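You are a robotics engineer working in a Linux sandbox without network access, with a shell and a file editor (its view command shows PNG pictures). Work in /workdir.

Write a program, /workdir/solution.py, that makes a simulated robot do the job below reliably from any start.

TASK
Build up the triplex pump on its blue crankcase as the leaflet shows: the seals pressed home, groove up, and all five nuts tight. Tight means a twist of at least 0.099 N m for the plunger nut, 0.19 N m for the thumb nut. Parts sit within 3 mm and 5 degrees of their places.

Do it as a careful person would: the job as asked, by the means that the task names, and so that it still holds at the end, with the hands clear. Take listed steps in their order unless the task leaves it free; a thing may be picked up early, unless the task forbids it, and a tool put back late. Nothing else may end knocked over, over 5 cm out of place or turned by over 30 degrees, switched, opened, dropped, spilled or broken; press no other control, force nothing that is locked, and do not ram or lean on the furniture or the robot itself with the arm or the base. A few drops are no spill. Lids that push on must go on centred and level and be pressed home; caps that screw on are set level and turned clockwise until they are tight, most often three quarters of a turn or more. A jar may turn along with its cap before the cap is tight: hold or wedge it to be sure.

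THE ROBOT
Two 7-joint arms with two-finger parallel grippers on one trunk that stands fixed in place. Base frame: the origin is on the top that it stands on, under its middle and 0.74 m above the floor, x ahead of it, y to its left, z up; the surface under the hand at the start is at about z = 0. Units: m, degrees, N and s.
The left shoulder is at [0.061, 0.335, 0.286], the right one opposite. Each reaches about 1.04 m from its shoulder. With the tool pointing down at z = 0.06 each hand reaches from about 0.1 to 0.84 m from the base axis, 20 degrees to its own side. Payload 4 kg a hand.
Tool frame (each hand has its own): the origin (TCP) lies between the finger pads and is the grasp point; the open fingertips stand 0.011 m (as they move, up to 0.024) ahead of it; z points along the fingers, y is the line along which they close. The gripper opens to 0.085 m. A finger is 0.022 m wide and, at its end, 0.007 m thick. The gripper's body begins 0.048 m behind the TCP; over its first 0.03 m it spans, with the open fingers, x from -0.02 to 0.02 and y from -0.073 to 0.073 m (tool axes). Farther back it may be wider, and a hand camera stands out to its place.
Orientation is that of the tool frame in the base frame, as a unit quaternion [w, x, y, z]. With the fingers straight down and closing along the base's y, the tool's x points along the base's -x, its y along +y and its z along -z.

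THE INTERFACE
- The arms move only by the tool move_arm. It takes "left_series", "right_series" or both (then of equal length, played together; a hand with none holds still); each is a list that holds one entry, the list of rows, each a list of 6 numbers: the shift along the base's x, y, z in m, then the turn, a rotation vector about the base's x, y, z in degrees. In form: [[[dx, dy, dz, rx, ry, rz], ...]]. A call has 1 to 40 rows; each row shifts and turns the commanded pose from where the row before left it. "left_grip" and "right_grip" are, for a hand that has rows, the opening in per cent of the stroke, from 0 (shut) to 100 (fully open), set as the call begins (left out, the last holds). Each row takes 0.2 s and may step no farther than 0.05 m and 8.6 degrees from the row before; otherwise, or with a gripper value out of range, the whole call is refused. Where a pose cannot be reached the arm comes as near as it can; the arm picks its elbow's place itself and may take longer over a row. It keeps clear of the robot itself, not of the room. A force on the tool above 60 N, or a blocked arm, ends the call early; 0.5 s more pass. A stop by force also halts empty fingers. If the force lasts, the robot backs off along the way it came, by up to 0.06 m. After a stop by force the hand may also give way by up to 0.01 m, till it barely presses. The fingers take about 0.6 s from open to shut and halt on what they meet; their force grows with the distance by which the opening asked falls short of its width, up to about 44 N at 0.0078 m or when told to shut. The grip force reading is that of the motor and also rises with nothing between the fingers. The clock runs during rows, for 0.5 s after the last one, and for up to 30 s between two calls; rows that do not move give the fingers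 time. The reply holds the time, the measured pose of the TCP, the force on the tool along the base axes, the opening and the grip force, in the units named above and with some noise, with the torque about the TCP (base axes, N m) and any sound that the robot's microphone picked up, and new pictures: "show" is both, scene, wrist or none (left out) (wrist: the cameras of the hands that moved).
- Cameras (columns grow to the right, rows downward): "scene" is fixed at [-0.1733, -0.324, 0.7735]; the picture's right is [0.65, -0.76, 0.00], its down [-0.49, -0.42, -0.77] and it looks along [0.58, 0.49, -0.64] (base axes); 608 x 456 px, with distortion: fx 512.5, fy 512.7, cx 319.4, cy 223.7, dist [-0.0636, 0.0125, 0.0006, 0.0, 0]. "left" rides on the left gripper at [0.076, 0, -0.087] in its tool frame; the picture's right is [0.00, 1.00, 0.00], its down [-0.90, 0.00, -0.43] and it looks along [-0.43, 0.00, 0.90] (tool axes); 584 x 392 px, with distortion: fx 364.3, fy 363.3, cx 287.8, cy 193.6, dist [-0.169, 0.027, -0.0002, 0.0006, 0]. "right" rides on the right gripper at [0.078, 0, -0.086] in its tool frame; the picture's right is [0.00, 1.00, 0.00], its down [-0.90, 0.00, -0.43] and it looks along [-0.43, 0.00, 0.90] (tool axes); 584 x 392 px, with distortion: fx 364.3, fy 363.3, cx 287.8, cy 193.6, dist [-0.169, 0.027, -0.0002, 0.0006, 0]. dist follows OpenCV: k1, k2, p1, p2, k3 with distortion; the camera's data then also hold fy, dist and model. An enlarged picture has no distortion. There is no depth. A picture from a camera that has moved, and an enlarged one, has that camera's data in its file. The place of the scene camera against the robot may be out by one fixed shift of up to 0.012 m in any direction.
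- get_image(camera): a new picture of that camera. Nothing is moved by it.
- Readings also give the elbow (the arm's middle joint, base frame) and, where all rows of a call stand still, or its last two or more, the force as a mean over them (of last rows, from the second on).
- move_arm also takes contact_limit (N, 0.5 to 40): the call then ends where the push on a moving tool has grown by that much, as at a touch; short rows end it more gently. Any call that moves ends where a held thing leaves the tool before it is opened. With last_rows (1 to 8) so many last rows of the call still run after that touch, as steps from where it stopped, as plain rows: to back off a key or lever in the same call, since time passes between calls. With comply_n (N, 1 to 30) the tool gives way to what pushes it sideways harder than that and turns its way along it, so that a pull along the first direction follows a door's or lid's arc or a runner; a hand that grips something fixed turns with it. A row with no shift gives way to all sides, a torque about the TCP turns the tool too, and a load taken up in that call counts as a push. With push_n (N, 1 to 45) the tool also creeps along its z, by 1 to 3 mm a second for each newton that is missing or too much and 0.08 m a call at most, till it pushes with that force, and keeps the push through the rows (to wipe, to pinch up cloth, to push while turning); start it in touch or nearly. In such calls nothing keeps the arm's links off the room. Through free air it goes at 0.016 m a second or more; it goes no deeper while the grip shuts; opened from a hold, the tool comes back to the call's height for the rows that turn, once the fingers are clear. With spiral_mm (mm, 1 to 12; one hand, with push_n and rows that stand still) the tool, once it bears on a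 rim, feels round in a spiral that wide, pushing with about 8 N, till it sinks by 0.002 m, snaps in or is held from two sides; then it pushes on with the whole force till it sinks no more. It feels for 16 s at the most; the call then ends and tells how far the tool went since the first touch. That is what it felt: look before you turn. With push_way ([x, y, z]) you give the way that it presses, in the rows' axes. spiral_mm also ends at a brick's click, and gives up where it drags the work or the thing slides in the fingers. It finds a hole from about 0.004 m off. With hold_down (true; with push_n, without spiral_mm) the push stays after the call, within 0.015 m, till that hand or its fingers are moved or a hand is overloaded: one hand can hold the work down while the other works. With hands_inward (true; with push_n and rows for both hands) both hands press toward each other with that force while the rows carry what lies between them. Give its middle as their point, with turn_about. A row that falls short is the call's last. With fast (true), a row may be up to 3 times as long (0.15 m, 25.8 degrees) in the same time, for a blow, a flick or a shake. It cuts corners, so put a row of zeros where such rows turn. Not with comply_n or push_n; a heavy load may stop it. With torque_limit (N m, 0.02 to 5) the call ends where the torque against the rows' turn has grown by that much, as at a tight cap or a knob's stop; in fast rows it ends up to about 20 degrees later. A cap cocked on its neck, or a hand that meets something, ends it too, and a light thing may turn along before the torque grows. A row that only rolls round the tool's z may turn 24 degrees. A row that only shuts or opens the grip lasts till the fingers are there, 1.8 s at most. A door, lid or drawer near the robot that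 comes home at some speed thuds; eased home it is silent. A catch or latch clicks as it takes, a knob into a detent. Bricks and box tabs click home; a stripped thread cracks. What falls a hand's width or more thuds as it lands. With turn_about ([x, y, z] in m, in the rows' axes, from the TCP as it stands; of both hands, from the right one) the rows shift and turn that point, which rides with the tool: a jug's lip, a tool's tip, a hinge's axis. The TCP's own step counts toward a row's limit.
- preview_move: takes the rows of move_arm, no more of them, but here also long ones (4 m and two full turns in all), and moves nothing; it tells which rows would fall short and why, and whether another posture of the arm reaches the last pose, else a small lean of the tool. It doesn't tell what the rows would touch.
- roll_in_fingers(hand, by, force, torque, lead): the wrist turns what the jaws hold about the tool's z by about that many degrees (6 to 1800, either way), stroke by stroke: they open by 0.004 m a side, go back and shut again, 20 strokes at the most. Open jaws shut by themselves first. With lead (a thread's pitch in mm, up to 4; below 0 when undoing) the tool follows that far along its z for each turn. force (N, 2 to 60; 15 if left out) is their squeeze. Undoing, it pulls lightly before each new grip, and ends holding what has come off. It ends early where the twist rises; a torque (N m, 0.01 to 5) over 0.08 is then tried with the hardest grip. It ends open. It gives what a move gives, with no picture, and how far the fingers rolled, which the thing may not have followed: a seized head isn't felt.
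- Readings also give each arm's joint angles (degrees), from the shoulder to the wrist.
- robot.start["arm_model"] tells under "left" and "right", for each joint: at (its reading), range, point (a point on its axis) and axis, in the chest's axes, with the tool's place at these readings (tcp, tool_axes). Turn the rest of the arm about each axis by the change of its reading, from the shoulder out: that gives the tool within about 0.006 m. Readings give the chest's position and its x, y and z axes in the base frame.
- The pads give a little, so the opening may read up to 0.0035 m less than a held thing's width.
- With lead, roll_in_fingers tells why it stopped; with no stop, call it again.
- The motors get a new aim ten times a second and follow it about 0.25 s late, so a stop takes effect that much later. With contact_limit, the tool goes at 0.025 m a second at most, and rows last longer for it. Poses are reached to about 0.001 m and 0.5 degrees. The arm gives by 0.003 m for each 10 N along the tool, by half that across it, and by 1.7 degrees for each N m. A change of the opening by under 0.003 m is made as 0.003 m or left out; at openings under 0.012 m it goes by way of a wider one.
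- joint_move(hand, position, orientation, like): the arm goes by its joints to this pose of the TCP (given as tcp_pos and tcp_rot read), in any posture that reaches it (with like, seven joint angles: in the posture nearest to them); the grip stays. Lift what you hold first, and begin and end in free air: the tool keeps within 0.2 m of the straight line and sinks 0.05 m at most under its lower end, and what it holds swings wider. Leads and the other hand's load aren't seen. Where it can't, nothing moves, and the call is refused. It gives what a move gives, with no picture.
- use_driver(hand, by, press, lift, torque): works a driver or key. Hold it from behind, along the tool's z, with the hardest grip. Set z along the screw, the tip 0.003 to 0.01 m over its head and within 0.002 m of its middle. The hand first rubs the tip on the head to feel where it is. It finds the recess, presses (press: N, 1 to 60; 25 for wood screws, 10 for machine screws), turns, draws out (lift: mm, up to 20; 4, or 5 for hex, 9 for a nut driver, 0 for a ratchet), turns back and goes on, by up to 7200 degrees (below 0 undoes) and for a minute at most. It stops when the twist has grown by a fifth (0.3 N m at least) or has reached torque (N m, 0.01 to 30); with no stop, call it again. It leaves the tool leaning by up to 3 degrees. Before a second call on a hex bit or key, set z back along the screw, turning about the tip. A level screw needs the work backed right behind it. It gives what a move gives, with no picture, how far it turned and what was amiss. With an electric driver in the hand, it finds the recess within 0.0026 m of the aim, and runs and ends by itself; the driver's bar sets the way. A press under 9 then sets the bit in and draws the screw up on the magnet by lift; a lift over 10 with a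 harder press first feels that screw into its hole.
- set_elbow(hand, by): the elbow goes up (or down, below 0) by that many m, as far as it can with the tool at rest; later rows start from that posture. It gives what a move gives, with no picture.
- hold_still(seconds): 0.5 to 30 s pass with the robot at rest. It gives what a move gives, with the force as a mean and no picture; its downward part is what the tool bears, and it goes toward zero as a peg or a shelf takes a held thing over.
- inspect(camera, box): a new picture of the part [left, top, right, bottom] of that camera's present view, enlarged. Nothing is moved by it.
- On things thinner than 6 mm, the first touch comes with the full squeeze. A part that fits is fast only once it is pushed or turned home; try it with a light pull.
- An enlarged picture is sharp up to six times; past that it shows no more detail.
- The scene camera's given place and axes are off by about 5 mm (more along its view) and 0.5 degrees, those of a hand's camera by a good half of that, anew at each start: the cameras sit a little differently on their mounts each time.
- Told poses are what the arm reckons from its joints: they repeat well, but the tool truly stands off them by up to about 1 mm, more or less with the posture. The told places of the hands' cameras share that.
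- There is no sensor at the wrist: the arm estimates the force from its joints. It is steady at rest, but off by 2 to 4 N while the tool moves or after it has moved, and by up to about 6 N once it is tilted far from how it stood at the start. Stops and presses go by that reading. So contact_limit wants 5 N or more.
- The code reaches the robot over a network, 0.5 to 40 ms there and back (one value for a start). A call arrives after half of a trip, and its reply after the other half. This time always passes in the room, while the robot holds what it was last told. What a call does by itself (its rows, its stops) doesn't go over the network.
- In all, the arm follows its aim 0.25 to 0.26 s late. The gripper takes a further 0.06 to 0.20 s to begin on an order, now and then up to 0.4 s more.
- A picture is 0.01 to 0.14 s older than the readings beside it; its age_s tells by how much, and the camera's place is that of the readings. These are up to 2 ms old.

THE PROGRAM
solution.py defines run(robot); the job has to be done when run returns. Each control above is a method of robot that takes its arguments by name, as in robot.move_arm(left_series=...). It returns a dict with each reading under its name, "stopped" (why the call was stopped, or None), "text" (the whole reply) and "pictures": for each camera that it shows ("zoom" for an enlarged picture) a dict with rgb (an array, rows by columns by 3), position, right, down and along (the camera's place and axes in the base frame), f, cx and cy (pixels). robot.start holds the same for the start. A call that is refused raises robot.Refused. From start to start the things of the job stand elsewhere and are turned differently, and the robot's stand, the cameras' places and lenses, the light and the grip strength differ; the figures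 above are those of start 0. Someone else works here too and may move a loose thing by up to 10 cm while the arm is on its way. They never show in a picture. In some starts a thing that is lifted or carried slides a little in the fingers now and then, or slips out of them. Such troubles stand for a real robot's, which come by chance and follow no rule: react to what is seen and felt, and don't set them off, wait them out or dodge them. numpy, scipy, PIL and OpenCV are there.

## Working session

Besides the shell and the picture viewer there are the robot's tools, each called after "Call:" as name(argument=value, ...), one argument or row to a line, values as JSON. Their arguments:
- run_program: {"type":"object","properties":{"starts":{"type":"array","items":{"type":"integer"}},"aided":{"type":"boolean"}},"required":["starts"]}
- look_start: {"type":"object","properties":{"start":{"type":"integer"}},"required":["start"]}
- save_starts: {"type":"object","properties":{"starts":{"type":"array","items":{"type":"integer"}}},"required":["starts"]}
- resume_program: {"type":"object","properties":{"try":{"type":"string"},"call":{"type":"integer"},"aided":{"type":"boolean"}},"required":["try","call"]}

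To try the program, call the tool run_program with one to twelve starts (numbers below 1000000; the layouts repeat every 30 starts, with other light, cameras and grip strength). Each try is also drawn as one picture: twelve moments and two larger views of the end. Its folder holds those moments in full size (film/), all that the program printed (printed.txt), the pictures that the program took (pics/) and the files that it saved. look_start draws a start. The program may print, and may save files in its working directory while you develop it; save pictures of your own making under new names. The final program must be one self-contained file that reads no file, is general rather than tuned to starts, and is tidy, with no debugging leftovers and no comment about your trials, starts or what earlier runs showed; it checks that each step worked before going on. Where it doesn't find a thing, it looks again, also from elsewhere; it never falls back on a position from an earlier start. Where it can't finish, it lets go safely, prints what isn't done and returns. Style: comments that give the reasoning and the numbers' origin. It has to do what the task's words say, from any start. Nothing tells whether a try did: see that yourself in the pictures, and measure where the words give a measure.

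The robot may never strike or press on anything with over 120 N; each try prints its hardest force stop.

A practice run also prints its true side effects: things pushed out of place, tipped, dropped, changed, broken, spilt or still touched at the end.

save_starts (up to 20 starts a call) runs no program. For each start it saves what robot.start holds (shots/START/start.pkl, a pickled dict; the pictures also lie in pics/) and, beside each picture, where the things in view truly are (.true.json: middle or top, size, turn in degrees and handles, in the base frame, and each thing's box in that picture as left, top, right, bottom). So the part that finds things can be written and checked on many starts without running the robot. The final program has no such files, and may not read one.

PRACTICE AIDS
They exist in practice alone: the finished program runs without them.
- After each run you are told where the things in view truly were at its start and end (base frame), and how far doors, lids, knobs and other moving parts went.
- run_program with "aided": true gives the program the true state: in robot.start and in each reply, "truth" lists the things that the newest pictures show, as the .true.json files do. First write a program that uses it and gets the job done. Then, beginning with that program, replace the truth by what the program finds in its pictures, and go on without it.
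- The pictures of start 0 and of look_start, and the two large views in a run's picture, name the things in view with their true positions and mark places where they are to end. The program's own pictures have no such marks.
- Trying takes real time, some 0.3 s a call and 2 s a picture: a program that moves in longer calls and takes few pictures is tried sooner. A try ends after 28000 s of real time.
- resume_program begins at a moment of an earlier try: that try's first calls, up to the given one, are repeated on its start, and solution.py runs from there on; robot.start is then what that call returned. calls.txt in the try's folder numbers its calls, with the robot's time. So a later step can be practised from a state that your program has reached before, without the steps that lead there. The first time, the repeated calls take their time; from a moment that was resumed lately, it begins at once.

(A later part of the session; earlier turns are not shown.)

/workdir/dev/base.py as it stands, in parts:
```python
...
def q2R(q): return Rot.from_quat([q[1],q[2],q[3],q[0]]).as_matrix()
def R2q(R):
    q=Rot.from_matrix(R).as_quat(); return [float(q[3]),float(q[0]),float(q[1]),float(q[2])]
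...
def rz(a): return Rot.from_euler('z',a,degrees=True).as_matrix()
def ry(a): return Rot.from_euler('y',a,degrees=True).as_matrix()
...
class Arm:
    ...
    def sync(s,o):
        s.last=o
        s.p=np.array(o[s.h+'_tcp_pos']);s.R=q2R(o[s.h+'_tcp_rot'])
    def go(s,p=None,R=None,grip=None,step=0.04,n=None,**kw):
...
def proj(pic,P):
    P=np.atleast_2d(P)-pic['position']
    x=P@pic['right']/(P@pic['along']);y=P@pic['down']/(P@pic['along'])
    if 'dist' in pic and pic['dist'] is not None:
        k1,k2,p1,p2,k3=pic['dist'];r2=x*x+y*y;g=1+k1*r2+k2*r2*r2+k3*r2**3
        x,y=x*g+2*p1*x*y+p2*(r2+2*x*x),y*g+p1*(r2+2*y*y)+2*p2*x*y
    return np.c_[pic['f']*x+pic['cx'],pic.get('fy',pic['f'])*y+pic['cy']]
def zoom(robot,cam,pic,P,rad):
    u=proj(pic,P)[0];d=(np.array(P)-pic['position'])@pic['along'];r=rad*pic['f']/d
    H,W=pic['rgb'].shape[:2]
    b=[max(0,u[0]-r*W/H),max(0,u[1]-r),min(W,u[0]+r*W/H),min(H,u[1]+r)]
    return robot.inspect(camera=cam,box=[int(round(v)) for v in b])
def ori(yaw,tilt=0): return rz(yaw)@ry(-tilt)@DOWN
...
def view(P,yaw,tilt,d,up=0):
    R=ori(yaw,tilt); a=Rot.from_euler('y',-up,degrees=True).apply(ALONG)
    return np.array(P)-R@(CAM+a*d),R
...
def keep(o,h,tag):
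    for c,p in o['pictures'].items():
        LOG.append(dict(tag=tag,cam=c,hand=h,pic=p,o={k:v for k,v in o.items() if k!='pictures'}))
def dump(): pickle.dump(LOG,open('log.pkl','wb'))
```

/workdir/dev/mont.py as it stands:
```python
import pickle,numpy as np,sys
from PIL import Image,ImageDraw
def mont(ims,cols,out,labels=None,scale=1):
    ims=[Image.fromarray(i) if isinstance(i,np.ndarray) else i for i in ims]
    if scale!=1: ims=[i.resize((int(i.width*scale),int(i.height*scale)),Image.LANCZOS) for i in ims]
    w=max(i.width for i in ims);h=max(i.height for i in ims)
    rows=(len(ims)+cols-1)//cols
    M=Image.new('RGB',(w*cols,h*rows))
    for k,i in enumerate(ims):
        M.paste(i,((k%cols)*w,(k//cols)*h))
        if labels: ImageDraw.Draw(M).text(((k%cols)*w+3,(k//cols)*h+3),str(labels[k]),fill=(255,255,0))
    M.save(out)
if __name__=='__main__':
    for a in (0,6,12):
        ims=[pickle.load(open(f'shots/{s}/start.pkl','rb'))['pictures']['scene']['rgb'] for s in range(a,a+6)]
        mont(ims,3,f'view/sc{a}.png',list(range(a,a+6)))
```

```bash
cd /workdir; cat >> dev/base.py <<'E'
SIDE={'left':1,'right':-1}
def shoulder(h): return np.array([0.06,0.33*SIDE[h],0.2858])
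L1,L2,L3=0.4208,0.3143,0.3095
def posture(h,p,R):
    w=np.array(p)-L3*R[:,2]-shoulder(h);d=np.linalg.norm(w)
    c=(d*d-L1*L1-L2*L2)/(2*L1*L2)
    if abs(c)>1: return None
    j4=np.arccos(c);az=np.degrees(np.arctan2(w[1],w[0]))
    j2=np.arctan2(np.hypot(w[0],w[1]),w[2])-np.arctan2(L2*np.sin(j4),L1+L2*c)
    M=(rz(az)@ry(np.degrees(j2+j4))).T@R@np.diag([-1.,-1,1])
    a,b,cc=Rot.from_matrix(M).as_euler('ZYZ',degrees=True)
    s=SIDE[h]
    return np.array([-s*az,np.degrees(j2),0,np.degrees(j4),s*a,b,s*cc])
def jm(A,p,R):
    q=posture(A.h,p,R);t0=A.last['t']
    o=A.r.joint_move(hand=A.h,position=[float(v) for v in p],orientation=R2q(R),like=[float(v) for v in q])
    A.last=o;A.p=np.array(p,float);A.R=R
    print('jm',q.round(0),o[A.h+'_joint angles'],'err',(np.array(o[A.h+'_tcp_pos'])-p).round(4),'t',o['t'],o['stopped'],extra(o))
    return o
def extra(o): return [x for x in o['text'].split('\n') if not x.startswith(('left','right','chest','t:'))]
def mv(A,p=None,R=None,**k):
    o=A.go(p,R,**k);q=posture(A.h,A.p,A.R)
    print('mv',None if q is None else q.round(0),o[A.h+'_joint angles'],'err',(np.array(o[A.h+'_tcp_pos'])-A.p).round(4),np.linalg.norm(Rot.from_matrix(q2R(o[A.h+'_tcp_rot'])@A.R.T).as_rotvec(degrees=True)).round(2),'F',o[A.h+'_contact_force'],'t',o['t'],o['stopped'],extra(o))
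    return o
np.set_printoptions(precision=4,suppress=True,linewidth=200)
E
cat dev/base.py > solution.py; cat >> solution.py <<'E'
def run(robot):
    L=Arm(robot,'left');R=Arm(robot,'right')
    C=np.array([0.358,0.17,0.06])
    jm(R,[0.35,-0.4,0.35],ori(-180))
    def shoot(A,tag):
        o=A.go(n=2,show='wrist');keep(o,A.h,tag)
    jm(L,[0.35,0.3,0.3],ori(-180))
    for A in (L,R):
        for yaw,tilt,d in ((-180,0,.24),(-120,10,.24),(-90,0,0.24),(-240,10,.24),(-300,15,.24),(-340,20,0.24) if A is L else (0,20,.24)):
            p,Rm=view(C,yaw,tilt,d,0)
            q=posture(A.h,p,Rm)
            if q is None or q[3]<20 or abs(q[6])>150: print('skip',q);continue
            if A is L: mv(A,p,Rm)
            else: jm(A,p,Rm)
            shoot(A,'cal')
        mv(A,A.p+[0,0,.1])
        if A is L: jm(A,[0.35,0.55,0.35],ori(-180))
    jm(R,[0.33,-0.03,0.22],ori(-180));R.go(grip=35,n=4)
    jm(L,[0.33,0.27,0.27],ori(-90,64.5))
    o=L.go(n=2,show='wrist');keep(o,'left','prof')
    mv(R,R=ori(-90));o=L.go(n=1,show='wrist');keep(o,'left','prof')
    R.go(grip=100,n=4);o=L.go(n=1,show='wrist');keep(o,'left','prof')
    jm(R,[0.35,-0.4,0.35],ori(-180))
    jm(L,[0.35,0.3,0.25],ori(-180))
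    # reach near the foot
    for r in (0.2,0.15,0.12,0.10):
        for tilt in (10,20,30,40):
            for yaw in (-180,):
                az=40
                p=np.r_[shoulder('left')[:2]+r*rz(az)[:2,0],0.025];Rm=ori(az+yaw,tilt)
                d=p-L.p;w=Rot.from_matrix(Rm@L.R.T).as_rotvec(degrees=True)
                o=robot.preview_move(left_series=[[[float(v) for v in np.r_[d[0],d[1],0,w]],[0,0,float(d[2]),0,0,0]]])
                print(r,tilt,posture('left',p,Rm).round(0),o['text'],{k:v for k,v in o.items() if k not in('text',)})
    dump()
E
```

```text
(no output)
```

Call:
run_program(
  starts=[0],
)

```text
start 0: the program ran to its end; ended at 100 s after 53 calls; force stops 0; side effects: none; picture: runs/006_start0/film.png
truly, at the start (base frame, m): ceramic plunger middle [0.279, 0.363, 0.02], turned 40.0 degrees; brass ring middle [0.251, -0.075, 0.005], turned 85.0 degrees; ceramic plunger middle [0.233, 0.307, 0.02], turned -107.0 degrees; brass ring middle [0.231, 0.149, 0.005], turned 119.0 degrees; ceramic plunger middle [0.386, 0.409, 0.02], turned -109.0 degrees; brass ring middle [0.479, 0.114, 0.005], turned 120.0 degrees; pump manifold middle [0.419, -0.087, 0.028], turned 81.0 degrees; plunger nut middle [0.368, 0.367, 0.007], turned 133.0 degrees; plunger seal middle [0.304, -0.054, 0.005], turned 49.0 degrees; plunger nut middle [0.299, 0.431, 0.007], turned 80.0 degrees; plunger seal middle [0.491, 0.198, 0.005], turned -47.0 degrees; plunger nut middle [0.479, 0.311, 0.007], turned -132.0 degrees; plunger seal middle [0.343, -0.185, 0.005], turned -57.0 degrees; thumb nut middle [0.472, 0.45, 0.007], turned -107.0 degrees; leaflet middle [0.629, 0.17, 0.133], turned -90.0 degrees; push pin middle [0.347,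 -0.235, 0.016], turned -90.0 degrees
truly, at the end (base frame, m): ceramic plunger middle [0.279, 0.363, 0.02], turned 40.0 degrees; brass ring middle [0.251, -0.075, 0.005], turned 85.0 degrees; ceramic plunger middle [0.233, 0.307, 0.02], turned -107.0 degrees; brass ring middle [0.231, 0.149, 0.005], turned 119.0 degrees; ceramic plunger middle [0.386, 0.409, 0.02], turned -109.0 degrees; brass ring middle [0.479, 0.114, 0.005], turned 120.0 degrees; pump manifold middle [0.419, -0.087, 0.028], turned 81.0 degrees; plunger nut middle [0.368, 0.367, 0.007], turned 133.0 degrees; plunger seal middle [0.304, -0.054, 0.005], turned 49.0 degrees; plunger nut middle [0.299, 0.431, 0.007], turned 80.0 degrees; plunger seal middle [0.491, 0.198, 0.005], turned -47.0 degrees; plunger nut middle [0.479, 0.311, 0.007], turned -132.0 degrees; plunger seal middle [0.343, -0.185, 0.005], turned -57.0 degrees; thumb nut middle [0.472, 0.45, 0.007], turned -107.0 degrees; push pin middle [0.347, -0.315, 0.016], turned -90.0 degrees; trigger middle [0.332, -0.365, 0.01], turned -90.0 degrees
ow 2 (row 2: joint 4 at its end (1 is at the shoulder); short by 0.113 m and 0.0 degrees; no clear posture reaches the last pose from here; it does with the tool turned by [-15.0, 1.0, 2.0] degrees about the base axes)', 'pictures': {}}
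0.12 20 [-40.  35.   0. 148.   0.  17.  -0.] left hand would fall short: row 2 (row 2: joint 4 at its end (1 is at the shoulder); short by 0.023 m and 0.0 degrees; no clear posture reaches the last pose from here; it does with the tool turned by [11.0, 9.0, -5.0] degrees about the base axes) {'stopped': None, 'left hand would fall short': 'row 2 (row 2: joint 4 at its end (1 is at the shoulder); short by 0.023 m and 0.0 degrees; no clear posture reaches the last pose from here; it does with the tool turned by [11.0, 9.0, -5.0] degrees about the base axes)', 'pictures': {}}
0.12 30 [-40.  40.   0. 139.  -0.  31.  -0.] every row is in reach {'stopped': None, 'every row is in reach': '', 'pictures': {}}
0.12 40 [-40.  46.   0. 131.   0.  43.   0.] every row is in reach {'stopped': None, 'every row is in reach': '', 'pictures': {}}
0.1 10 [ -40.   35.    0.  161. -180.    6.  180.] left hand would fall short: row 2 (row 2: joint 4 at its end (1 is at the shoulder); short by 0.144 m and 0.0 degrees; no clear posture reaches the last pose from here; it does with the tool turned by [-30.0, 3.0, 4.0] degrees about the base axes) {'stopped': None, 'left hand would fall short': 'row 2 (row 2: joint 4 at its end (1 is at the shoulder); short by 0.144 m and 0.0 degrees; no clear posture reaches the last pose from here; it does with the tool turned by [-30.0, 3.0, 4.0] degrees about the base axes)', 'pictures': {}}
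0.1 20 [-40.  36.   0. 152.  -0.  13.   0.] left hand would fall short: row 2 (row 2: joint 4 at its end (1 is at the shoulder); short by 0.079 m and 0.0 degrees; no clear posture reaches the last pose from here; it does with the tool turned by [-14.0, 2.0, 4.0] degrees about the base axes) {'stopped': None, 'left hand would fall short': 'row 2 (row 2: joint 4 at its end (1 is at the shoulder); short by 0.079 m and 0.0 degrees; no clear posture reaches the last pose from here; it does with the tool turned by [-14.0, 2.0, 4.0] degrees about the base axes)', 'pictures': {}}
0.1 30 [-40.  40.   0. 143.  -0.  27.   0.] every row is in reach {'stopped': None, 'every row is in reach': '', 'pictures': {}}
0.1 40 [-40.  46.   0. 135.  -0.  39.   0.] every row is in reach {'stopped': None, 'every row is in reach': '', 'pictures': {}}
```

```bash
cd /workdir; cut -c1-190 runs/006_start0/printed.txt | head -34; python3 - <<'E'
import pickle,sys;sys.path.insert(0,'dev')
from mont import *
L=pickle.load(open('runs/006_start0/log.pkl','rb'))
mont([Image.fromarray(l['pic']['rgb']).rotate(180) for l in L[-3:]],3,'view/a.png')
E
```

```text
jm [-14.  -2.   0. 100.   0.  81.  14.] [1.1, -2.2, 14.8, 100.7, 0.2, 81.5, 13.7] err [ 0.     -0.0005  0.0001] t 6.7 None []
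jm [  6.  -1.   0. 109.   0.  72.  -6.] [11.2, -1.3, 5.2, 109.2, 0.3, 71.9, -6.1] err [-0.0004  0.0003  0.0003] t 14.9 None []
mv [ 26.  16.   0. 112.   0.  52. -26.] [19.6, 15.8, -7.9, 111.9, 3.0, 52.4, -29.2] err [0.     0.0013 0.0006] 0.34 F [-1.9, 1.7, -2.1] t 17.2 None []
mv [ 11.  16.   0. 114. -12.  54. -64.] [14.4, 16.0, 3.6, 114.0, -12.6, 54.1, -63.1] err [-0.     -0.0006  0.    ] 0.32 F [-1.8, 2.0, -0.7] t 21.0 None []
mv [  24.   11.    0.  118.    0.   51. -114.] [43.2, 11.5, 22.9, 118.5, -5.8, 51.1, -107.1] err [-0.0005 -0.0004  0.0002] 0.11 F [-1.0, 2.8, -0.1] t 23.2 None []
mv [ 35.  24.   0. 101.   5.  64.  22.] [28.6, 24.9, -9.6, 100.7, 8.8, 64.4, 18.0] err [-0.0001 -0.0009 -0.0004] 0.24 F [-0.3, 0.7, -0.1] t 28.4 None []
mv [ 51.  18.   0. 114.  17.  55.  58.] [33.1, 19.5, -22.6, 113.7, 25.1, 57.2, 50.0] err [ 0.     -0.0007 -0.0014] 0.38 F [-1.5, 2.9, -1.1] t 31.5 None []
mv [ 59.   7.   0. 132.  31.  41.  77.] [32.1, 9.4, -29.7, 131.5, 36.7, 43.5, 71.0] err [-0.0005 -0.0004 -0.0008] 0.19 F [-1.3, 1.7, 0.9] t 34.1 None []
mv [ 59.  -3.   0. 120.  23.  61.  90.] [27.1, -2.8, -29.8, 119.3, 20.8, 60.1, 93.2] err [-0.001  -0.0011 -0.    ] 0.21 F [-2.9, 1.1, 0.1] t 36.1 None []
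jm [-37.   7.   0.  91.   0.  82.  37.] [-34.8, 7.1, 3.0, 90.8, -0.4, 82.1, 37.6] err [-0.0002  0.      0.0003] t 39.7 None []
jm [ 57.  44.   0.  62.  -0.  74. -57.] [57.6, 44.3, 1.2, 62.0, -0.6, 73.5, -56.3] err [-0.0002  0.0006 -0.0002] t 43.9 None []
jm [ 59.  62.   0.  28.   0. 101.   1.] [59.1, 61.3, -0.7, 28.6, 0.8, 99.8, 0.7] err [-0.0003 -0.0003 -0.0003] t 48.5 None []
jm [61. 46.  0. 59. -0. 75. 29.] [59.9, 45.8, -1.1, 58.9, 0.7, 75.2, 29.2] err [-0.0001  0.0006  0.0003] t 51.5 None []
jm [  50.   37.    0.   78.  -11.   62. -105.] [49.8, 37.4, 0.6, 77.5, -11.0, 62.5, -104.5] err [0.0004 0.0002 0.0002] t 59.8 None []
skip [  58.9535   26.5478    0.       99.5079   -0.4309   38.9475 -178.6541]
jm [76. 36.  0. 86. 24. 56. 91.] [74.4, 35.9, -3.0, 85.5, 25.9, 56.7, 89.0] err [-0.     -0.0006  0.0003] t 71.2 None []
mv [76. 30.  0. 76. 21. 70. 97.] [74.0, 30.4, -3.6, 75.5, 22.7, 70.9, 95.8] err [-0.0003 -0.0003  0.0002] 0.3 F [1.7, -0.3, -1.9] t 73.2 None []
jm [ 48.  18.   0. 102.  -0.  60. -48.] [49.2, 18.0, 1.6, 101.8, -0.4, 60.2, -47.4] err [-0.0003 -0.0003  0.0002] t 81.1 None []
jm [-39.  25.   0. 122. -45.  87. -25.] [-39.2, 24.9, 0.3, 122.5, -44.5, 87.0, -24.5] err [-0.0002 -0.0004  0.    ] t 86.9 None []
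mv [ 48.  18.   0. 102.  -0.  60.  42.] [34.7, 19.2, -17.5, 101.2, 6.6, 60.5, 35.6] err [-0.0002  0.0004  0.0003] 0.2 F [0.8, -0.6, -1.9] t 90.7 None []
jm [-14.  -2.   0. 100.   0.  81.  14.] [-7.0, -2.0, 6.8, 100.5, 0.1, 81.3, 13.7] err [-0.0004 -0.0005  0.0002] t 96.8 None []
jm [  6.   2.   0. 116.   0.  62.  -6.] [0.0, 1.9, -5.9, 116.0, 0.2, 62.1, -5.8] err [-0.0006 -0.0002 -0.0001] t 99.7 None []
0.2 10 [-40.  32.   0. 142.  -0.  16.  -0.] every row is in reach {'stopped': None, 'every row is in reach': '', 'pictures': {}}
0.2 20 [-40.  36.   0. 133.  -0.  30.  -0.] every row is in reach {'stopped': None, 'every row is in reach': '', 'pictures': {}}
0.2 30 [-40.  42.   0. 125.  -0.  43.  -0.] every row is in reach {'stopped': None, 'every row is in reach': '', 'pictures': {}}
0.2 40 [-40.  48.   0. 116.  -0.  56.  -0.] every row is in reach {'stopped': None, 'every row is in reach': '', 'pictures': {}}
0.15 10 [-40.  32.   0. 151.  -0.   7.   0.] left hand would fall short: row 2 (row 2: joint 4 at its end (1 is at the shoulder); short by 0.068 m and 0.0 degrees; no clear posture reaches t
0.15 20 [-40.  35.   0. 142.  -0.  22.   0.] every row is in reach {'stopped': None, 'every row is in reach': '', 'pictures': {}}
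0.15 30 [-40.  41.   0. 134.  -0.  36.  -0.] every row is in reach {'stopped': None, 'every row is in reach': '', 'pictures': {}}
0.15 40 [-40.  47.   0. 125.  -0.  48.   0.] every row is in reach {'stopped': None, 'every row is in reach': '', 'pictures': {}}
0.12 10 [-40.  33.   0. 157.   0.   0.  -0.] left hand would fall short: row 2 (row 2: joint 4 at its end (1 is at the shoulder); short by 0.113 m and 0.0 degrees; no clear posture reaches t
0.12 20 [-40.  35.   0. 148.   0.  17.  -0.] left hand would fall short: row 2 (row 2: joint 4 at its end (1 is at the shoulder); short by 0.023 m and 0.0 degrees; no clear posture reaches t
0.12 30 [-40.  40.   0. 139.  -0.  31.  -0.] every row is in reach {'stopped': None, 'every row is in reach': '', 'pictures': {}}
0.12 40 [-40.  46.   0. 131.   0.  43.   0.] every row is in reach {'stopped': None, 'every row is in reach': '', 'pictures': {}}
```

View /workdir/view/a.png

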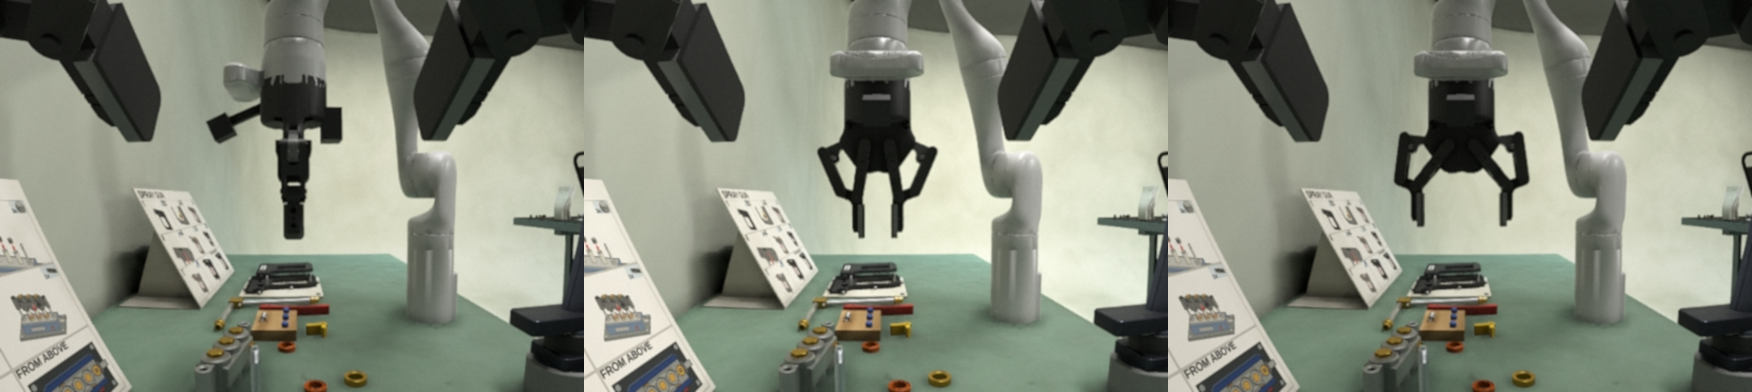

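```bash
cd /workdir; python3 - <<'E'
import pickle,sys;sys.path.insert(0,'dev')
from mont import *
from base import *
L=pickle.load(open('runs/006_start0/log.pkl','rb'))
ims=[]
for l,ax in zip(L[-3:],(0,1,1)):
    p=np.array(l['o']['right_tcp_pos']);R=q2R(l['o']['right_tcp_rot'])
    a,z=np.meshgrid(np.arange(-110,110,.4)/1000,np.arange(-220,40,.4)/1000)
    P=p+a.reshape(-1,1)*R[:,ax]+z.reshape(-1,1)*R[:,2]
    u=proj(l['pic'],P).reshape(*a.shape,2).astype(np.float32)
    im=cv2.remap(l['pic']['rgb'],u[...,0],u[...,1],cv2.INTER_CUBIC)
    im=(255*(im/255.)**.55).astype(np.uint8)
    im=Image.fromarray(im);d=ImageDraw.Draw(im)
    for k in range(-100,101,20): d.line([((k+110)*2.5,0),((k+110)*2.5,650)],fill=(255,0,0));d.text(((k+110)*2.5,638),str(k),fill='yellow')
    for k in range(-220,41,20): d.line([(0,(k+220)*2.5),(550,(k+220)*2.5)],fill=(255,0,0));d.text((0,(k+220)*2.5),str(k),fill='yellow')
    ims.append(im);print(l['o']['right_width'])
mont(ims,3,'view/a.png')
E
```

```text
0.0296
0.0296
0.0848
```

View /workdir/view/a.png

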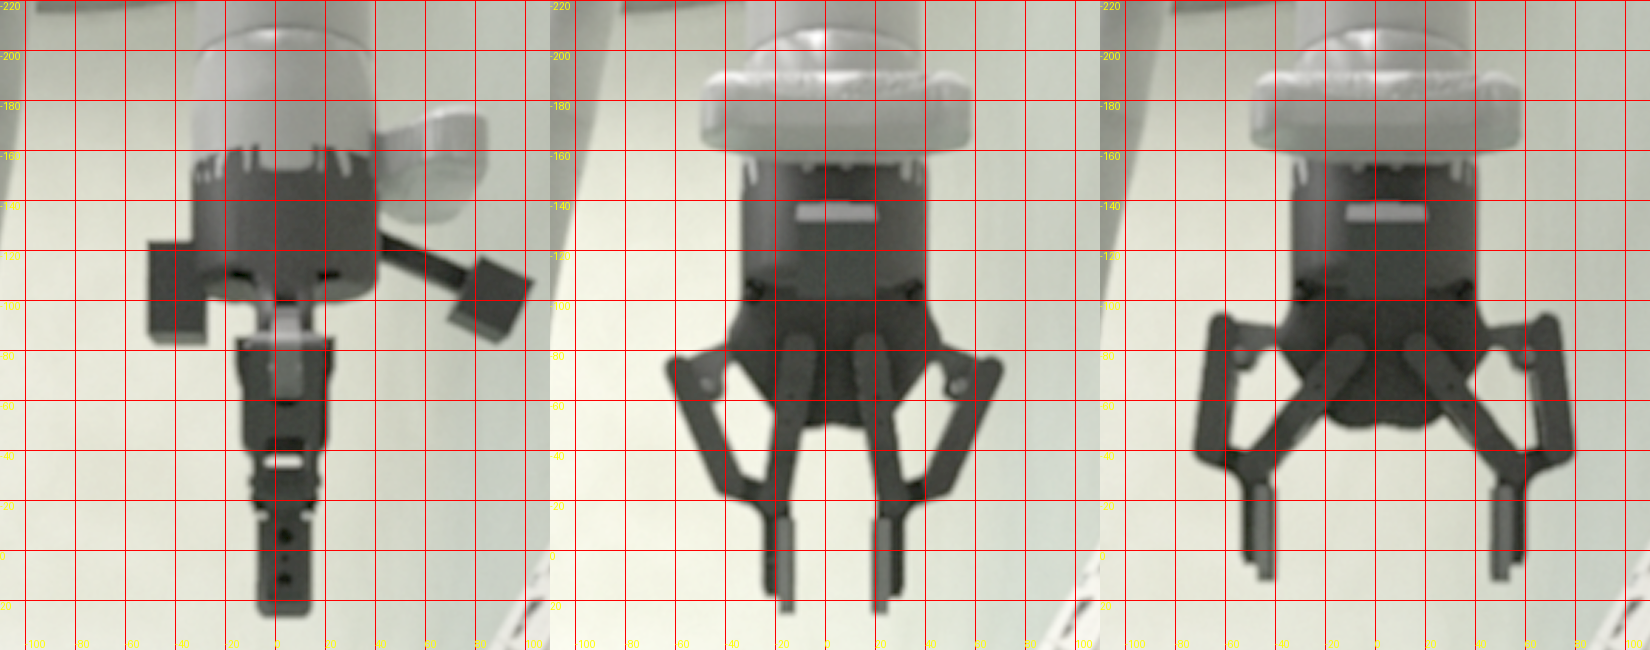

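```bash
cd /workdir; cat > dev/geo.py <<'E'
import sys;sys.path.insert(0,'dev')
from base import *
from mont import *
from scipy.optimize import least_squares
def cam(pic,m):
    R=np.c_[pic['right'],pic['down'],pic['along']]
    R2=R@Rot.from_rotvec(m[3:]).as_matrix()
    q=dict(pic);q['position']=pic['position']+R@m[:3];q['right'],q['down'],q['along']=R2.T
    return q
G0=dict(du=.09,dv=.025,dz=.05,pu=.12,pv=.0625,pz=.006,ru=.04,rr=.004,rz=.098,su=.078,sr=.004,sz=.126,br=.0105,bz=.06,tr=.003)
def model(G,eye):
    X=[];T=[];N=[]
    def line(a,b,n,name):
        a,b=np.array(a),np.array(b);t=(np.arange(n)+.5)/n
        X.append(a+t[:,None]*(b-a));T.append(np.tile((b-a)/np.linalg.norm(b-a),(n,1)));N.extend([name]*n)
    def circ(u,z,r,n,name):
        a=np.arange(n)*2*np.pi/n
        X.append(np.c_[u+r*np.cos(a),r*np.sin(a),z+0*a]);T.append(np.c_[-np.sin(a),np.cos(a),0*a]);N.extend([name]*n)
    for k,n in(('d',30),('p',30)):
        u,v,z=G[k+'u'],G[k+'v'],G[k+'z']
        for s in(-1,1):
            line([-u*.95,s*v,z],[u*.95,s*v,z],n,k+'l');line([s*u,-v*.9,z],[s*u,v*.9,z],n//2,k+'s')
    for u,r,z0,z1,nm in [(i*G['ru'],G['rr'],G['dz'],G['rz'],'rod') for i in(-1,0,1)]+[(i*G['su'],G['sr'],G['bz'],G['sz'],'stud') for i in(-1,1)]:
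        d=eye[:2]-[u,0];D=np.linalg.norm(d);a=np.arctan2(d[1],d[0]);b=np.arccos(min(1,r/D))
        for s in(-1,1):
            x,y=u+r*np.cos(a+s*b),r*np.sin(a+s*b)
            line([x,y,z0+.002],[x,y,z1-.004],10,nm)
        circ(u,z1,G['tr'],12,nm+'top')
    for i in(-1,1):circ(i*G['su'],G['bz'],G['br'],20,'boss')
    return np.vstack(X),np.vstack(T),np.array(N)
def world(pose,X): return X@rz(pose[3]).T+pose[:3]
def find(img,u,n,rng):
    s=np.arange(-rng-1,rng+1.01,.5);t=np.c_[-n[:,1],n[:,0]]
    pr=0
    for k in(-1.5,0,1.5):
        p=(u[:,None]+k*t[:,None]+s[None,:,None]*n[:,None]).astype(np.float32)
        pr=pr+cv2.remap(img,p[...,0],p[...,1],cv2.INTER_LINEAR,borderMode=cv2.BORDER_REPLICATE)/3
    g=np.linalg.norm(pr[:,2:]-pr[:,:-2],axis=2);s=s[1:-1]
    pk=(g[:,1:-1]>=g[:,:-2])&(g[:,1:-1]>g[:,2:])
    sc=g[:,1:-1]*pk*np.exp(-.5*(s[1:-1]/rng)**2*2)
    i=sc.argmax(1)+1;r=np.arange(len(u));a,b,c=g[r,i-1],g[r,i],g[r,i+1]
    off=s[i]+.25*(a-c)/np.minimum(a-2*b+c,-1e-6)
    return off,b*(sc.max(1)>0)
def prep(rgb): return cv2.GaussianBlur(np.sqrt(rgb.astype(np.float32)*255),(0,0),.7)
if __name__=='__main__':
    L=[l for r in('006','005') for l in pickle.load(open(f'runs/{r}_start0/log.pkl','rb')) if l['tag']=='cal']
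    L=L[:11]+L[19:]
    for l in L:l['img']=prep(l['pic']['rgb'])
    keys=list(G0);x=np.r_[.358,.17,0,-90,np.zeros(12),[G0[k] for k in keys],np.zeros(3*len(L))];x0=x.copy()
    def geom(x,i):
        l=L[i];G=dict(zip(keys,x[16:]));c=cam(l['pic'],x[4:10] if l['hand']=='left' else x[10:16]);pose=x[:4].copy();pose[:3]+=x[16+len(keys)+3*i:][:3]
        X,T,N=model(G,(c['position']-pose[:3])@rz(pose[3]));u=proj(c,world(pose,X));return u,proj(c,world(pose,X+T*1e-4))-u,N
    for it,rng in enumerate((9,8,6,5,4,3,2,2,1.5)):
        M=[]
        for i,l in enumerate(L):
            u,t,N=geom(x,i);n=np.c_[-t[:,1],t[:,0]];n/=np.linalg.norm(n,axis=1)[:,None]
            off,g=find(l['img'],u,n,rng);ok=(g>4)&(u>3).all(1)&(u<[580,388]).all(1)
            M.append((u+off[:,None]*n,n,ok,N))
        def res(x):
            r=[((geom(x,i)[0]-M[i][0])*M[i][1]).sum(1)[M[i][2]] for i in range(len(L))]
            sg=np.r_[1,1,1,100,[.01]*12,[1e-5 if it<3 else .002]*len(keys),[.0002]*(3*len(L))];sg[16+keys.index('ru')]=1e-6;sg[16+keys.index('dz')]=1e-6
            return np.r_[np.concatenate(r),(x-x0)/sg*.3]
        s=least_squares(res,x,loss='cauchy',f_scale=max(.3,rng/4),x_scale='jac',max_nfev=6);x=s.x
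        print(rng,np.median(abs(s.fun)),x[:4],x[4:16]*1000)
    print({k:round(v*1000,2) for k,v in zip(keys,x[16:])});print(x[16+len(keys):].reshape(-1,3).T*1000)
    ims=[]
    for i in(0,1,3,4):
        u,t,N=geom(x,i);im=cv2.resize(L[i]['pic']['rgb'],None,fx=3,fy=3,interpolation=cv2.INTER_CUBIC)
        for p in u: cv2.circle(im,tuple(np.round(p*3+1).astype(int)),2,(255,0,255),-1)
        ims.append(im[200:900,400:1350])
    mont(ims,2,'view/a.png')
E
time python3 dev/geo.py
```

```text
9 2.0637684660866586 [  0.3576   0.1688  -0.0073 -90.9919] [  0.2204  -6.9143   7.6232 -18.3592  -1.8262  15.8059   3.3304  -9.227    8.8885 -35.8402 -14.0595  13.3592]
8 1.4993902445812872 [  0.3577   0.1688  -0.0076 -90.9917] [  0.2116  -6.7883   7.9693 -18.6037  -2.0423  16.8546   3.3345  -8.9814   8.7529 -36.7969 -13.8462  13.4849]
6 1.0937625564453441 [  0.3577   0.1688  -0.0077 -90.9843] [  0.2142  -6.7648   8.3037 -18.4487  -2.1214  17.7383   3.3174  -8.8985   8.6022 -36.8238 -13.8277  13.6979]
5 0.5899304323202827 [  0.357    0.1695  -0.0039 -90.2007] [ 337.607  -373.8052  865.1479    0.6383    4.1436    9.0686    0.5087   -0.3674    2.2557   -6.0711    0.1472    3.5808]
4 0.4392179676054462 [  0.3394   0.1706  -0.0171 -90.0101] [ 323.4755 -353.7987  920.0072    4.4609    2.5827    5.2327    0.5628   10.8829   25.6993    3.9305    2.7354    1.0574]
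3 0.3900225295216965 [  0.3545   0.1546  -0.0052 -90.0104] [ 320.8781 -357.3811  902.748     0.9922    2.3475    4.8048  -14.6743    3.065     4.4618    3.6395    2.8751    1.0393]
2 0.32146295550567683 [  0.3544   0.1815   0.0007 -90.0464] [ 319.8853 -354.6111  907.3267   -1.0939    2.1742    5.4824  -30.7402   -0.5663   -5.9094    3.9306    2.2025    1.4862]
2 0.32892672717570826 [  0.3544   0.1815   0.0007 -90.0464] [ 319.8853 -354.6111  907.3267   -1.0939    2.1742    5.4824  -30.7402   -0.5663   -5.9094    3.9306    2.2025    1.4862]
1.5 0.2996319532058432 [  0.3509   0.1777  -0.0022 -90.0152] [ 320.4229 -355.7254  905.7563   -2.3705    2.2799    4.6765  -29.6464    5.0106    3.0065    2.2867    2.2056    1.0514]
{'du': np.float64(89.58), 'dv': np.float64(25.65), 'dz': np.float64(50.0), 'pu': np.float64(120.78), 'pv': np.float64(62.75), 'pz': np.float64(8.11), 'ru': np.float64(40.0), 'rr': np.float64(3.9), 'rz': np.float64(99.92), 'su': np.float64(77.99), 'sr': np.float64(3.9), 'sz': np.float64(124.65), 'br': np.float64(9.93), 'bz': np.float64(60.21), 'tr': np.float64(2.9)}
[[ -49.726   166.54    326.153  -383.3217 -110.726   268.81      9.1864  -17.147   -20.6877   35.2287    8.3313    8.7921    8.4445  -16.8561  -20.2887  -13.766    -9.5275   19.832    26.7674]
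 [-328.6069 -367.4486  -75.9424   32.3498  421.0746  430.3633   21.9735    6.803    -8.2667    7.2476  -37.7355  -37.8255  -37.6232  -22.9676  -17.2929   16.2661   15.7553   16.6454    8.9168]
 [-967.3354 -946.1856 -971.1309 -941.2863 -917.7157 -884.176    -0.6494   -1.5161   -1.4252   -1.4894    0.0571   -0.06      0.0886   -0.4832   -1.964    -4.7404    1.6495    0.1559    8.2225]]
real	0m25.226s
user	0m28.265s
sys	0m0.248s
```

View /workdir/view/a.png

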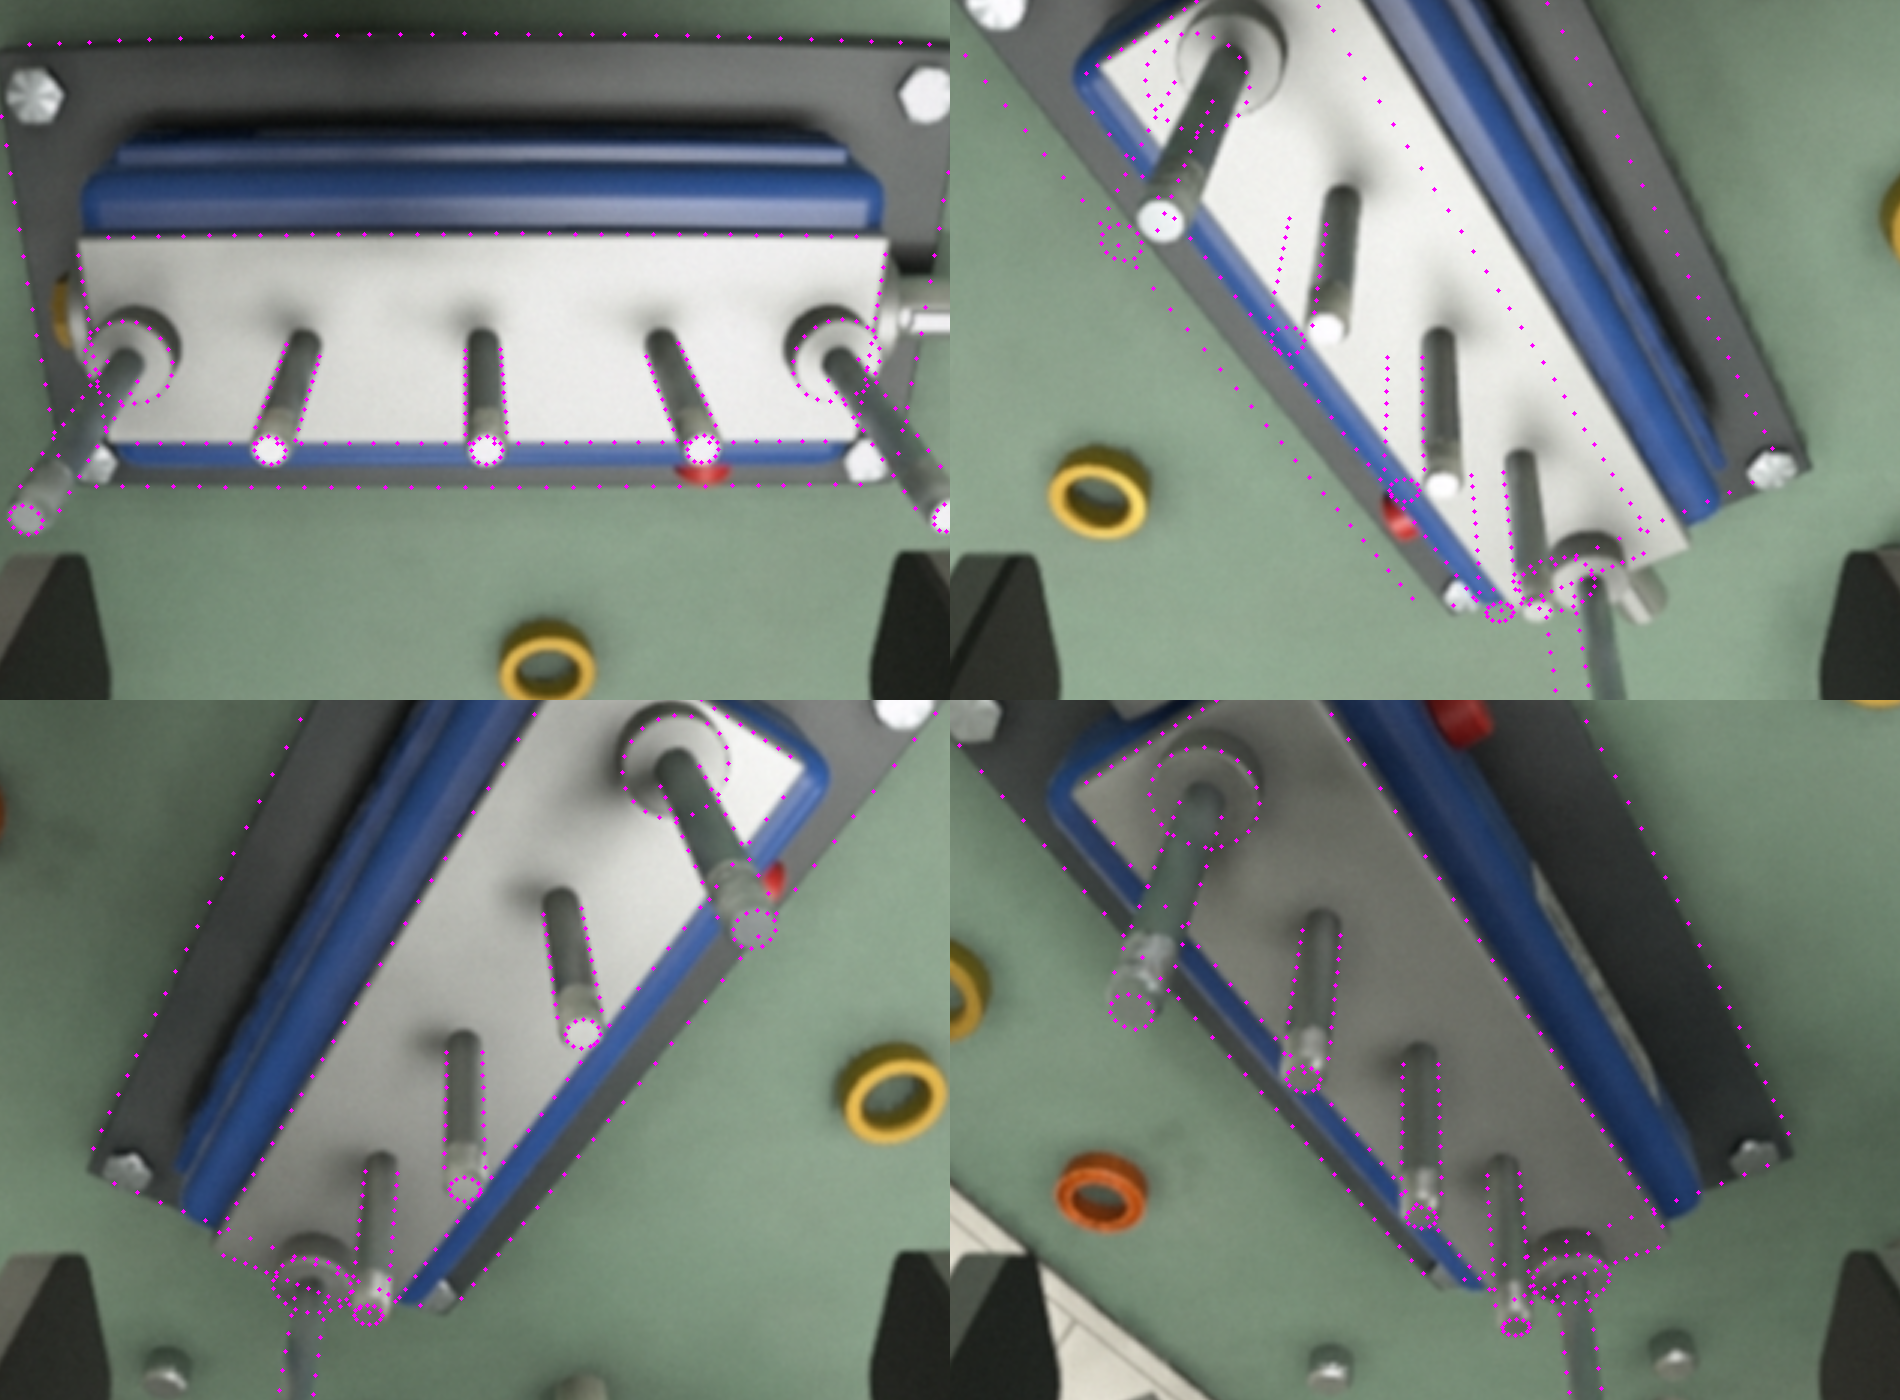

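```bash
cd /workdir; python3 - <<'E'
s=open('dev/geo.py').read()
s=s.replace("G0=dict(du=.09,dv=.025,dz=.05,pu=.12,pv=.0625,pz=.006,ru=.04,rr=.004,rz=.098,su=.078,sr=.004,sz=.126,br=.0105,bz=.06,tr=.003)","G0=dict(du=.09,dv=.0257,dz=.05,pu=.1208,pv=.0628,pz=.008,ru=.04,rr=.004,rz=.1,su=.078,sr=.004,sz=.125,br=.01,bz=.06,tr=.003)")
a=s.index("        def res(x):");b=s.index("    print({k:round")
s=s[:a]+'''        def res(x):
            return np.concatenate([((geom(x,i)[0]-M[i][0])*M[i][1]).sum(1)[M[i][2]] for i in range(len(L))])
        sg=np.r_[.01,.01,.01,3,[.003]*3,[.005]*3,[.003]*3,[.005]*3,[1e-6 if it<5 else .002]*len(keys),[.0003]*(3*len(L))];sg[16+keys.index('ru')]=1e-7;sg[16+keys.index('dz')]=1e-7
        r=res(x);J=np.array([(res(x+np.eye(len(x))[k]*sg[k]*.01)-r)/.01 for k in range(len(x))]).T;d=np.zeros(len(x));c=max(.3,rng/4)
        for k in range(8):
            w=1/(1+((r+J@d)/c)**2)/(3*c)**2
            d=-np.linalg.solve(J.T@(J*w[:,None])+np.eye(len(x)),J.T@(w*r)+(x-x0)/sg)
        x=x+d*sg
        print(rng,np.median(abs(r)).round(2),x[:4],(x[4:16]*1000).round(1))
'''+s[b:]
s=s.replace("(9,8,6,5,4,3,2,2,1.5)","(7,7,6,5,4,3,2,2,1.5)").replace("round(v*1000,2)","round(float(v)*1000,2)").replace(".T*1000)",".T.round(5)*1000)")
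open('dev/geo.py','w').write(s)
E
time python3 dev/geo.py
```

```text
7 2.71 [  0.3582   0.1699  -0.0012 -90.1264] [ 0.2 -0.   1.6 -1.6 -1.1  3.7 -0.9 -0.5  1.  -7.5  3.1  2.5]
7 2.25 [  0.3586   0.1698  -0.0003 -90.1462] [  0.    1.    1.7  -2.9  -1.6   4.   -0.9   0.7   0.2 -12.1   3.4   3.3]
6 1.75 [  0.3595   0.1698   0.0005 -90.1664] [-0.9  2.3  1.5 -2.  -1.8  4.1 -0.   4.8 -0.7 -3.   2.2  4.1]
5 1.12 [  0.3603   0.1698  -0.001  -90.0971] [-2.1  2.2  3.4  0.7 -1.3  5.3  0.4  6.   0.4  2.9  1.9  1.9]
4 0.68 [  0.3605   0.1698  -0.0018 -89.9891] [-2.6  1.9  4.4  1.6 -0.8  3.9  0.2  5.6  1.1  2.5  3.1  0.1]
3 0.5 [  0.3605   0.1699  -0.0016 -89.9086] [-2.9  1.   5.  -2.5  0.7  2.5  0.1  4.8  1.5 -1.5  3.3 -1.1]
2 0.35 [  0.3605   0.1699  -0.0014 -89.9285] [-2.9  0.9  5.2 -3.2  0.6  2.7  0.2  5.   1.5 -1.1  2.9 -0.9]
2 0.31 [  0.3605   0.1698  -0.0016 -89.9313] [-2.9  0.8  5.4 -3.2  0.4  2.7  0.2  5.   1.7 -0.6  2.8 -0.9]
1.5 0.3 [  0.3605   0.1698  -0.0019 -89.9536] [-2.8  0.6  5.7 -3.5  0.   3.   0.3  5.1  1.9  0.1  2.5 -0.5]
{'du': 89.35, 'dv': 25.56, 'dz': 50.0, 'pu': 121.03, 'pv': 62.65, 'pz': 8.04, 'ru': 40.0, 'rr': 3.9, 'rz': 99.77, 'su': 78.07, 'sr': 3.91, 'sz': 123.79, 'br': 10.04, 'bz': 60.33, 'tr': 2.93}
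[[ 0.59  0.63  0.97  0.65  0.66  0.4  -0.34 -0.47 -0.26 -0.11 -0.4  -0.43 -0.5  -0.36 -0.28 -0.19  0.03 -0.19 -0.41]
 [ 0.17  0.08  0.06  0.36  0.17  0.08 -0.23 -0.01 -0.22 -0.26  0.03  0.04  0.21 -0.11 -0.14 -0.02 -0.15 -0.22  0.16]
 [-0.19 -0.33  0.09 -0.09  0.34  0.47  0.09 -0.06  0.05 -0.09  0.09  0.13  0.28 -0.15 -0.02 -0.16 -0.42 -0.04  0.01]]
real	0m10.296s
user	0m11.227s
sys	0m0.200s
```

```bash
cd /workdir; cat >> dev/base.py <<'E'
def tr(o,name,near):
    T=[t for t in o.get('truth',[]) if t['name']==name]
    if not T: return None
    t=min(T,key=lambda t:np.linalg.norm(np.array(t['centre'][:2])-near[:2]));return {k:v for k,v in t.items() if k not in('size','name')}
def rep(A,tag,o=None):
    o=o or A.last;h=A.h
    print(tag,'t',o['t'],'p',o[h+'_tcp_pos'],'F',o[h+'_contact_force'],'Tz',o[h+'_ft_torque'][2],'w',o[h+'_width'],o[h+'_finger_force'],'j7',o[h+'_joint angles'][6],o['stopped'],extra(o))
def pct(w): return w/0.085*100
def tip(w): return .0243-(.057-np.sqrt(.057**2-(w/2-.0055)**2))
def settle(A):
    for k in range(2):
        o=A.last;e=A.p-o[A.h+'_tcp_pos']
        if np.abs(e).max()<.00025: break
        A.last=A.r.move_arm(**{A.h+'_series':[[[float(v) for v in e]+[0,0,0],[0]*6]]})
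        print('  settle',e*1000,(A.p-A.last[A.h+'_tcp_pos'])*1000)
def pick(A,xy,R,z,w):
    mv(A,[A.p[0],A.p[1],max(.2,A.p[2])])
    mv(A,[*xy,.2],R,grip=pct(w+.016));A.go([*xy,z+.03]);A.go([*xy,z],step=.008);rep(A,'down');settle(A)
    A.go(grip=0,n=1);rep(A,'shut');A.go([*xy,.2]);rep(A,'up')
def shot(A,name,P,rad=.03):
    o=A.r.get_image(camera=A.h);z=zoom(A.r,A.h,o['pictures'][A.h],P,rad);print('   truth',tr(z,name,np.array(P)));keep(z,A.h,name)
E
cat dev/base.py > solution.py; cat >> solution.py <<'E'
def run(robot):
    L=Arm(robot,'left');R=Arm(robot,'right')
    C=np.array([0.3607,0.17])
    R.go([0.3,-0.3,0.35])
    W=ori(-270)
    jm(L,[0.38,0.35,0.25],ori(-180))
    L.go(grip=0,n=1);mv(L,[0.42,0.36,0.04]);L.go([0.42,0.36,0.015],step=.002,contact_limit=6);rep(L,'table');L.go(L.p+[0,0,.005]);rep(L,'off')
    mv(L,[0.42,0.36,0.2]);mv(L,[C[0]+.014,C[1]+.02,0.2],ori(-180));mv(L,[C[0]+.014,C[1]+.02,0.14])
    pick(L,[0.3867,0.409],ori(-225),0.049,.018)
    shot(L,'ceramic plunger',L.p+[0,0,-.02])
    mv(L,[*C,.2],W);mv(L,[*C,.155]);settle(L);shot(L,'ceramic plunger',[*C,.11],.04)
    L.go([*C,.135],step=.002,contact_limit=6);rep(L,'in')
    L.go([*C,.095],step=.004,contact_limit=6);rep(L,'seat')
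    L.go(grip=pct(.03),n=1);rep(L,'open');mv(L,[*C,.16]);shot(L,'ceramic plunger',[*C,.09])
    pick(L,[0.3687,0.367],ori(-270),0.0262,.016)
    shot(L,'plunger nut',L.p+[0,0,-.02],.02)
    mv(L,[*C,.2],W);mv(L,[*C,.135]);settle(L);shot(L,'plunger nut',[*C,.105])
    L.go([*C,.11],step=.002,contact_limit=6);rep(L,'nut on');shot(L,'plunger nut',[*C,.1],.02)
    for k in range(4):
        o=robot.roll_in_fingers(hand='left',by=360,force=20,torque=0.14,lead=1.25);L.sync(o);rep(L,'roll');shot(L,'plunger nut',[*C,.1],.02)
    dump()
E
```

```text
(no output)
```

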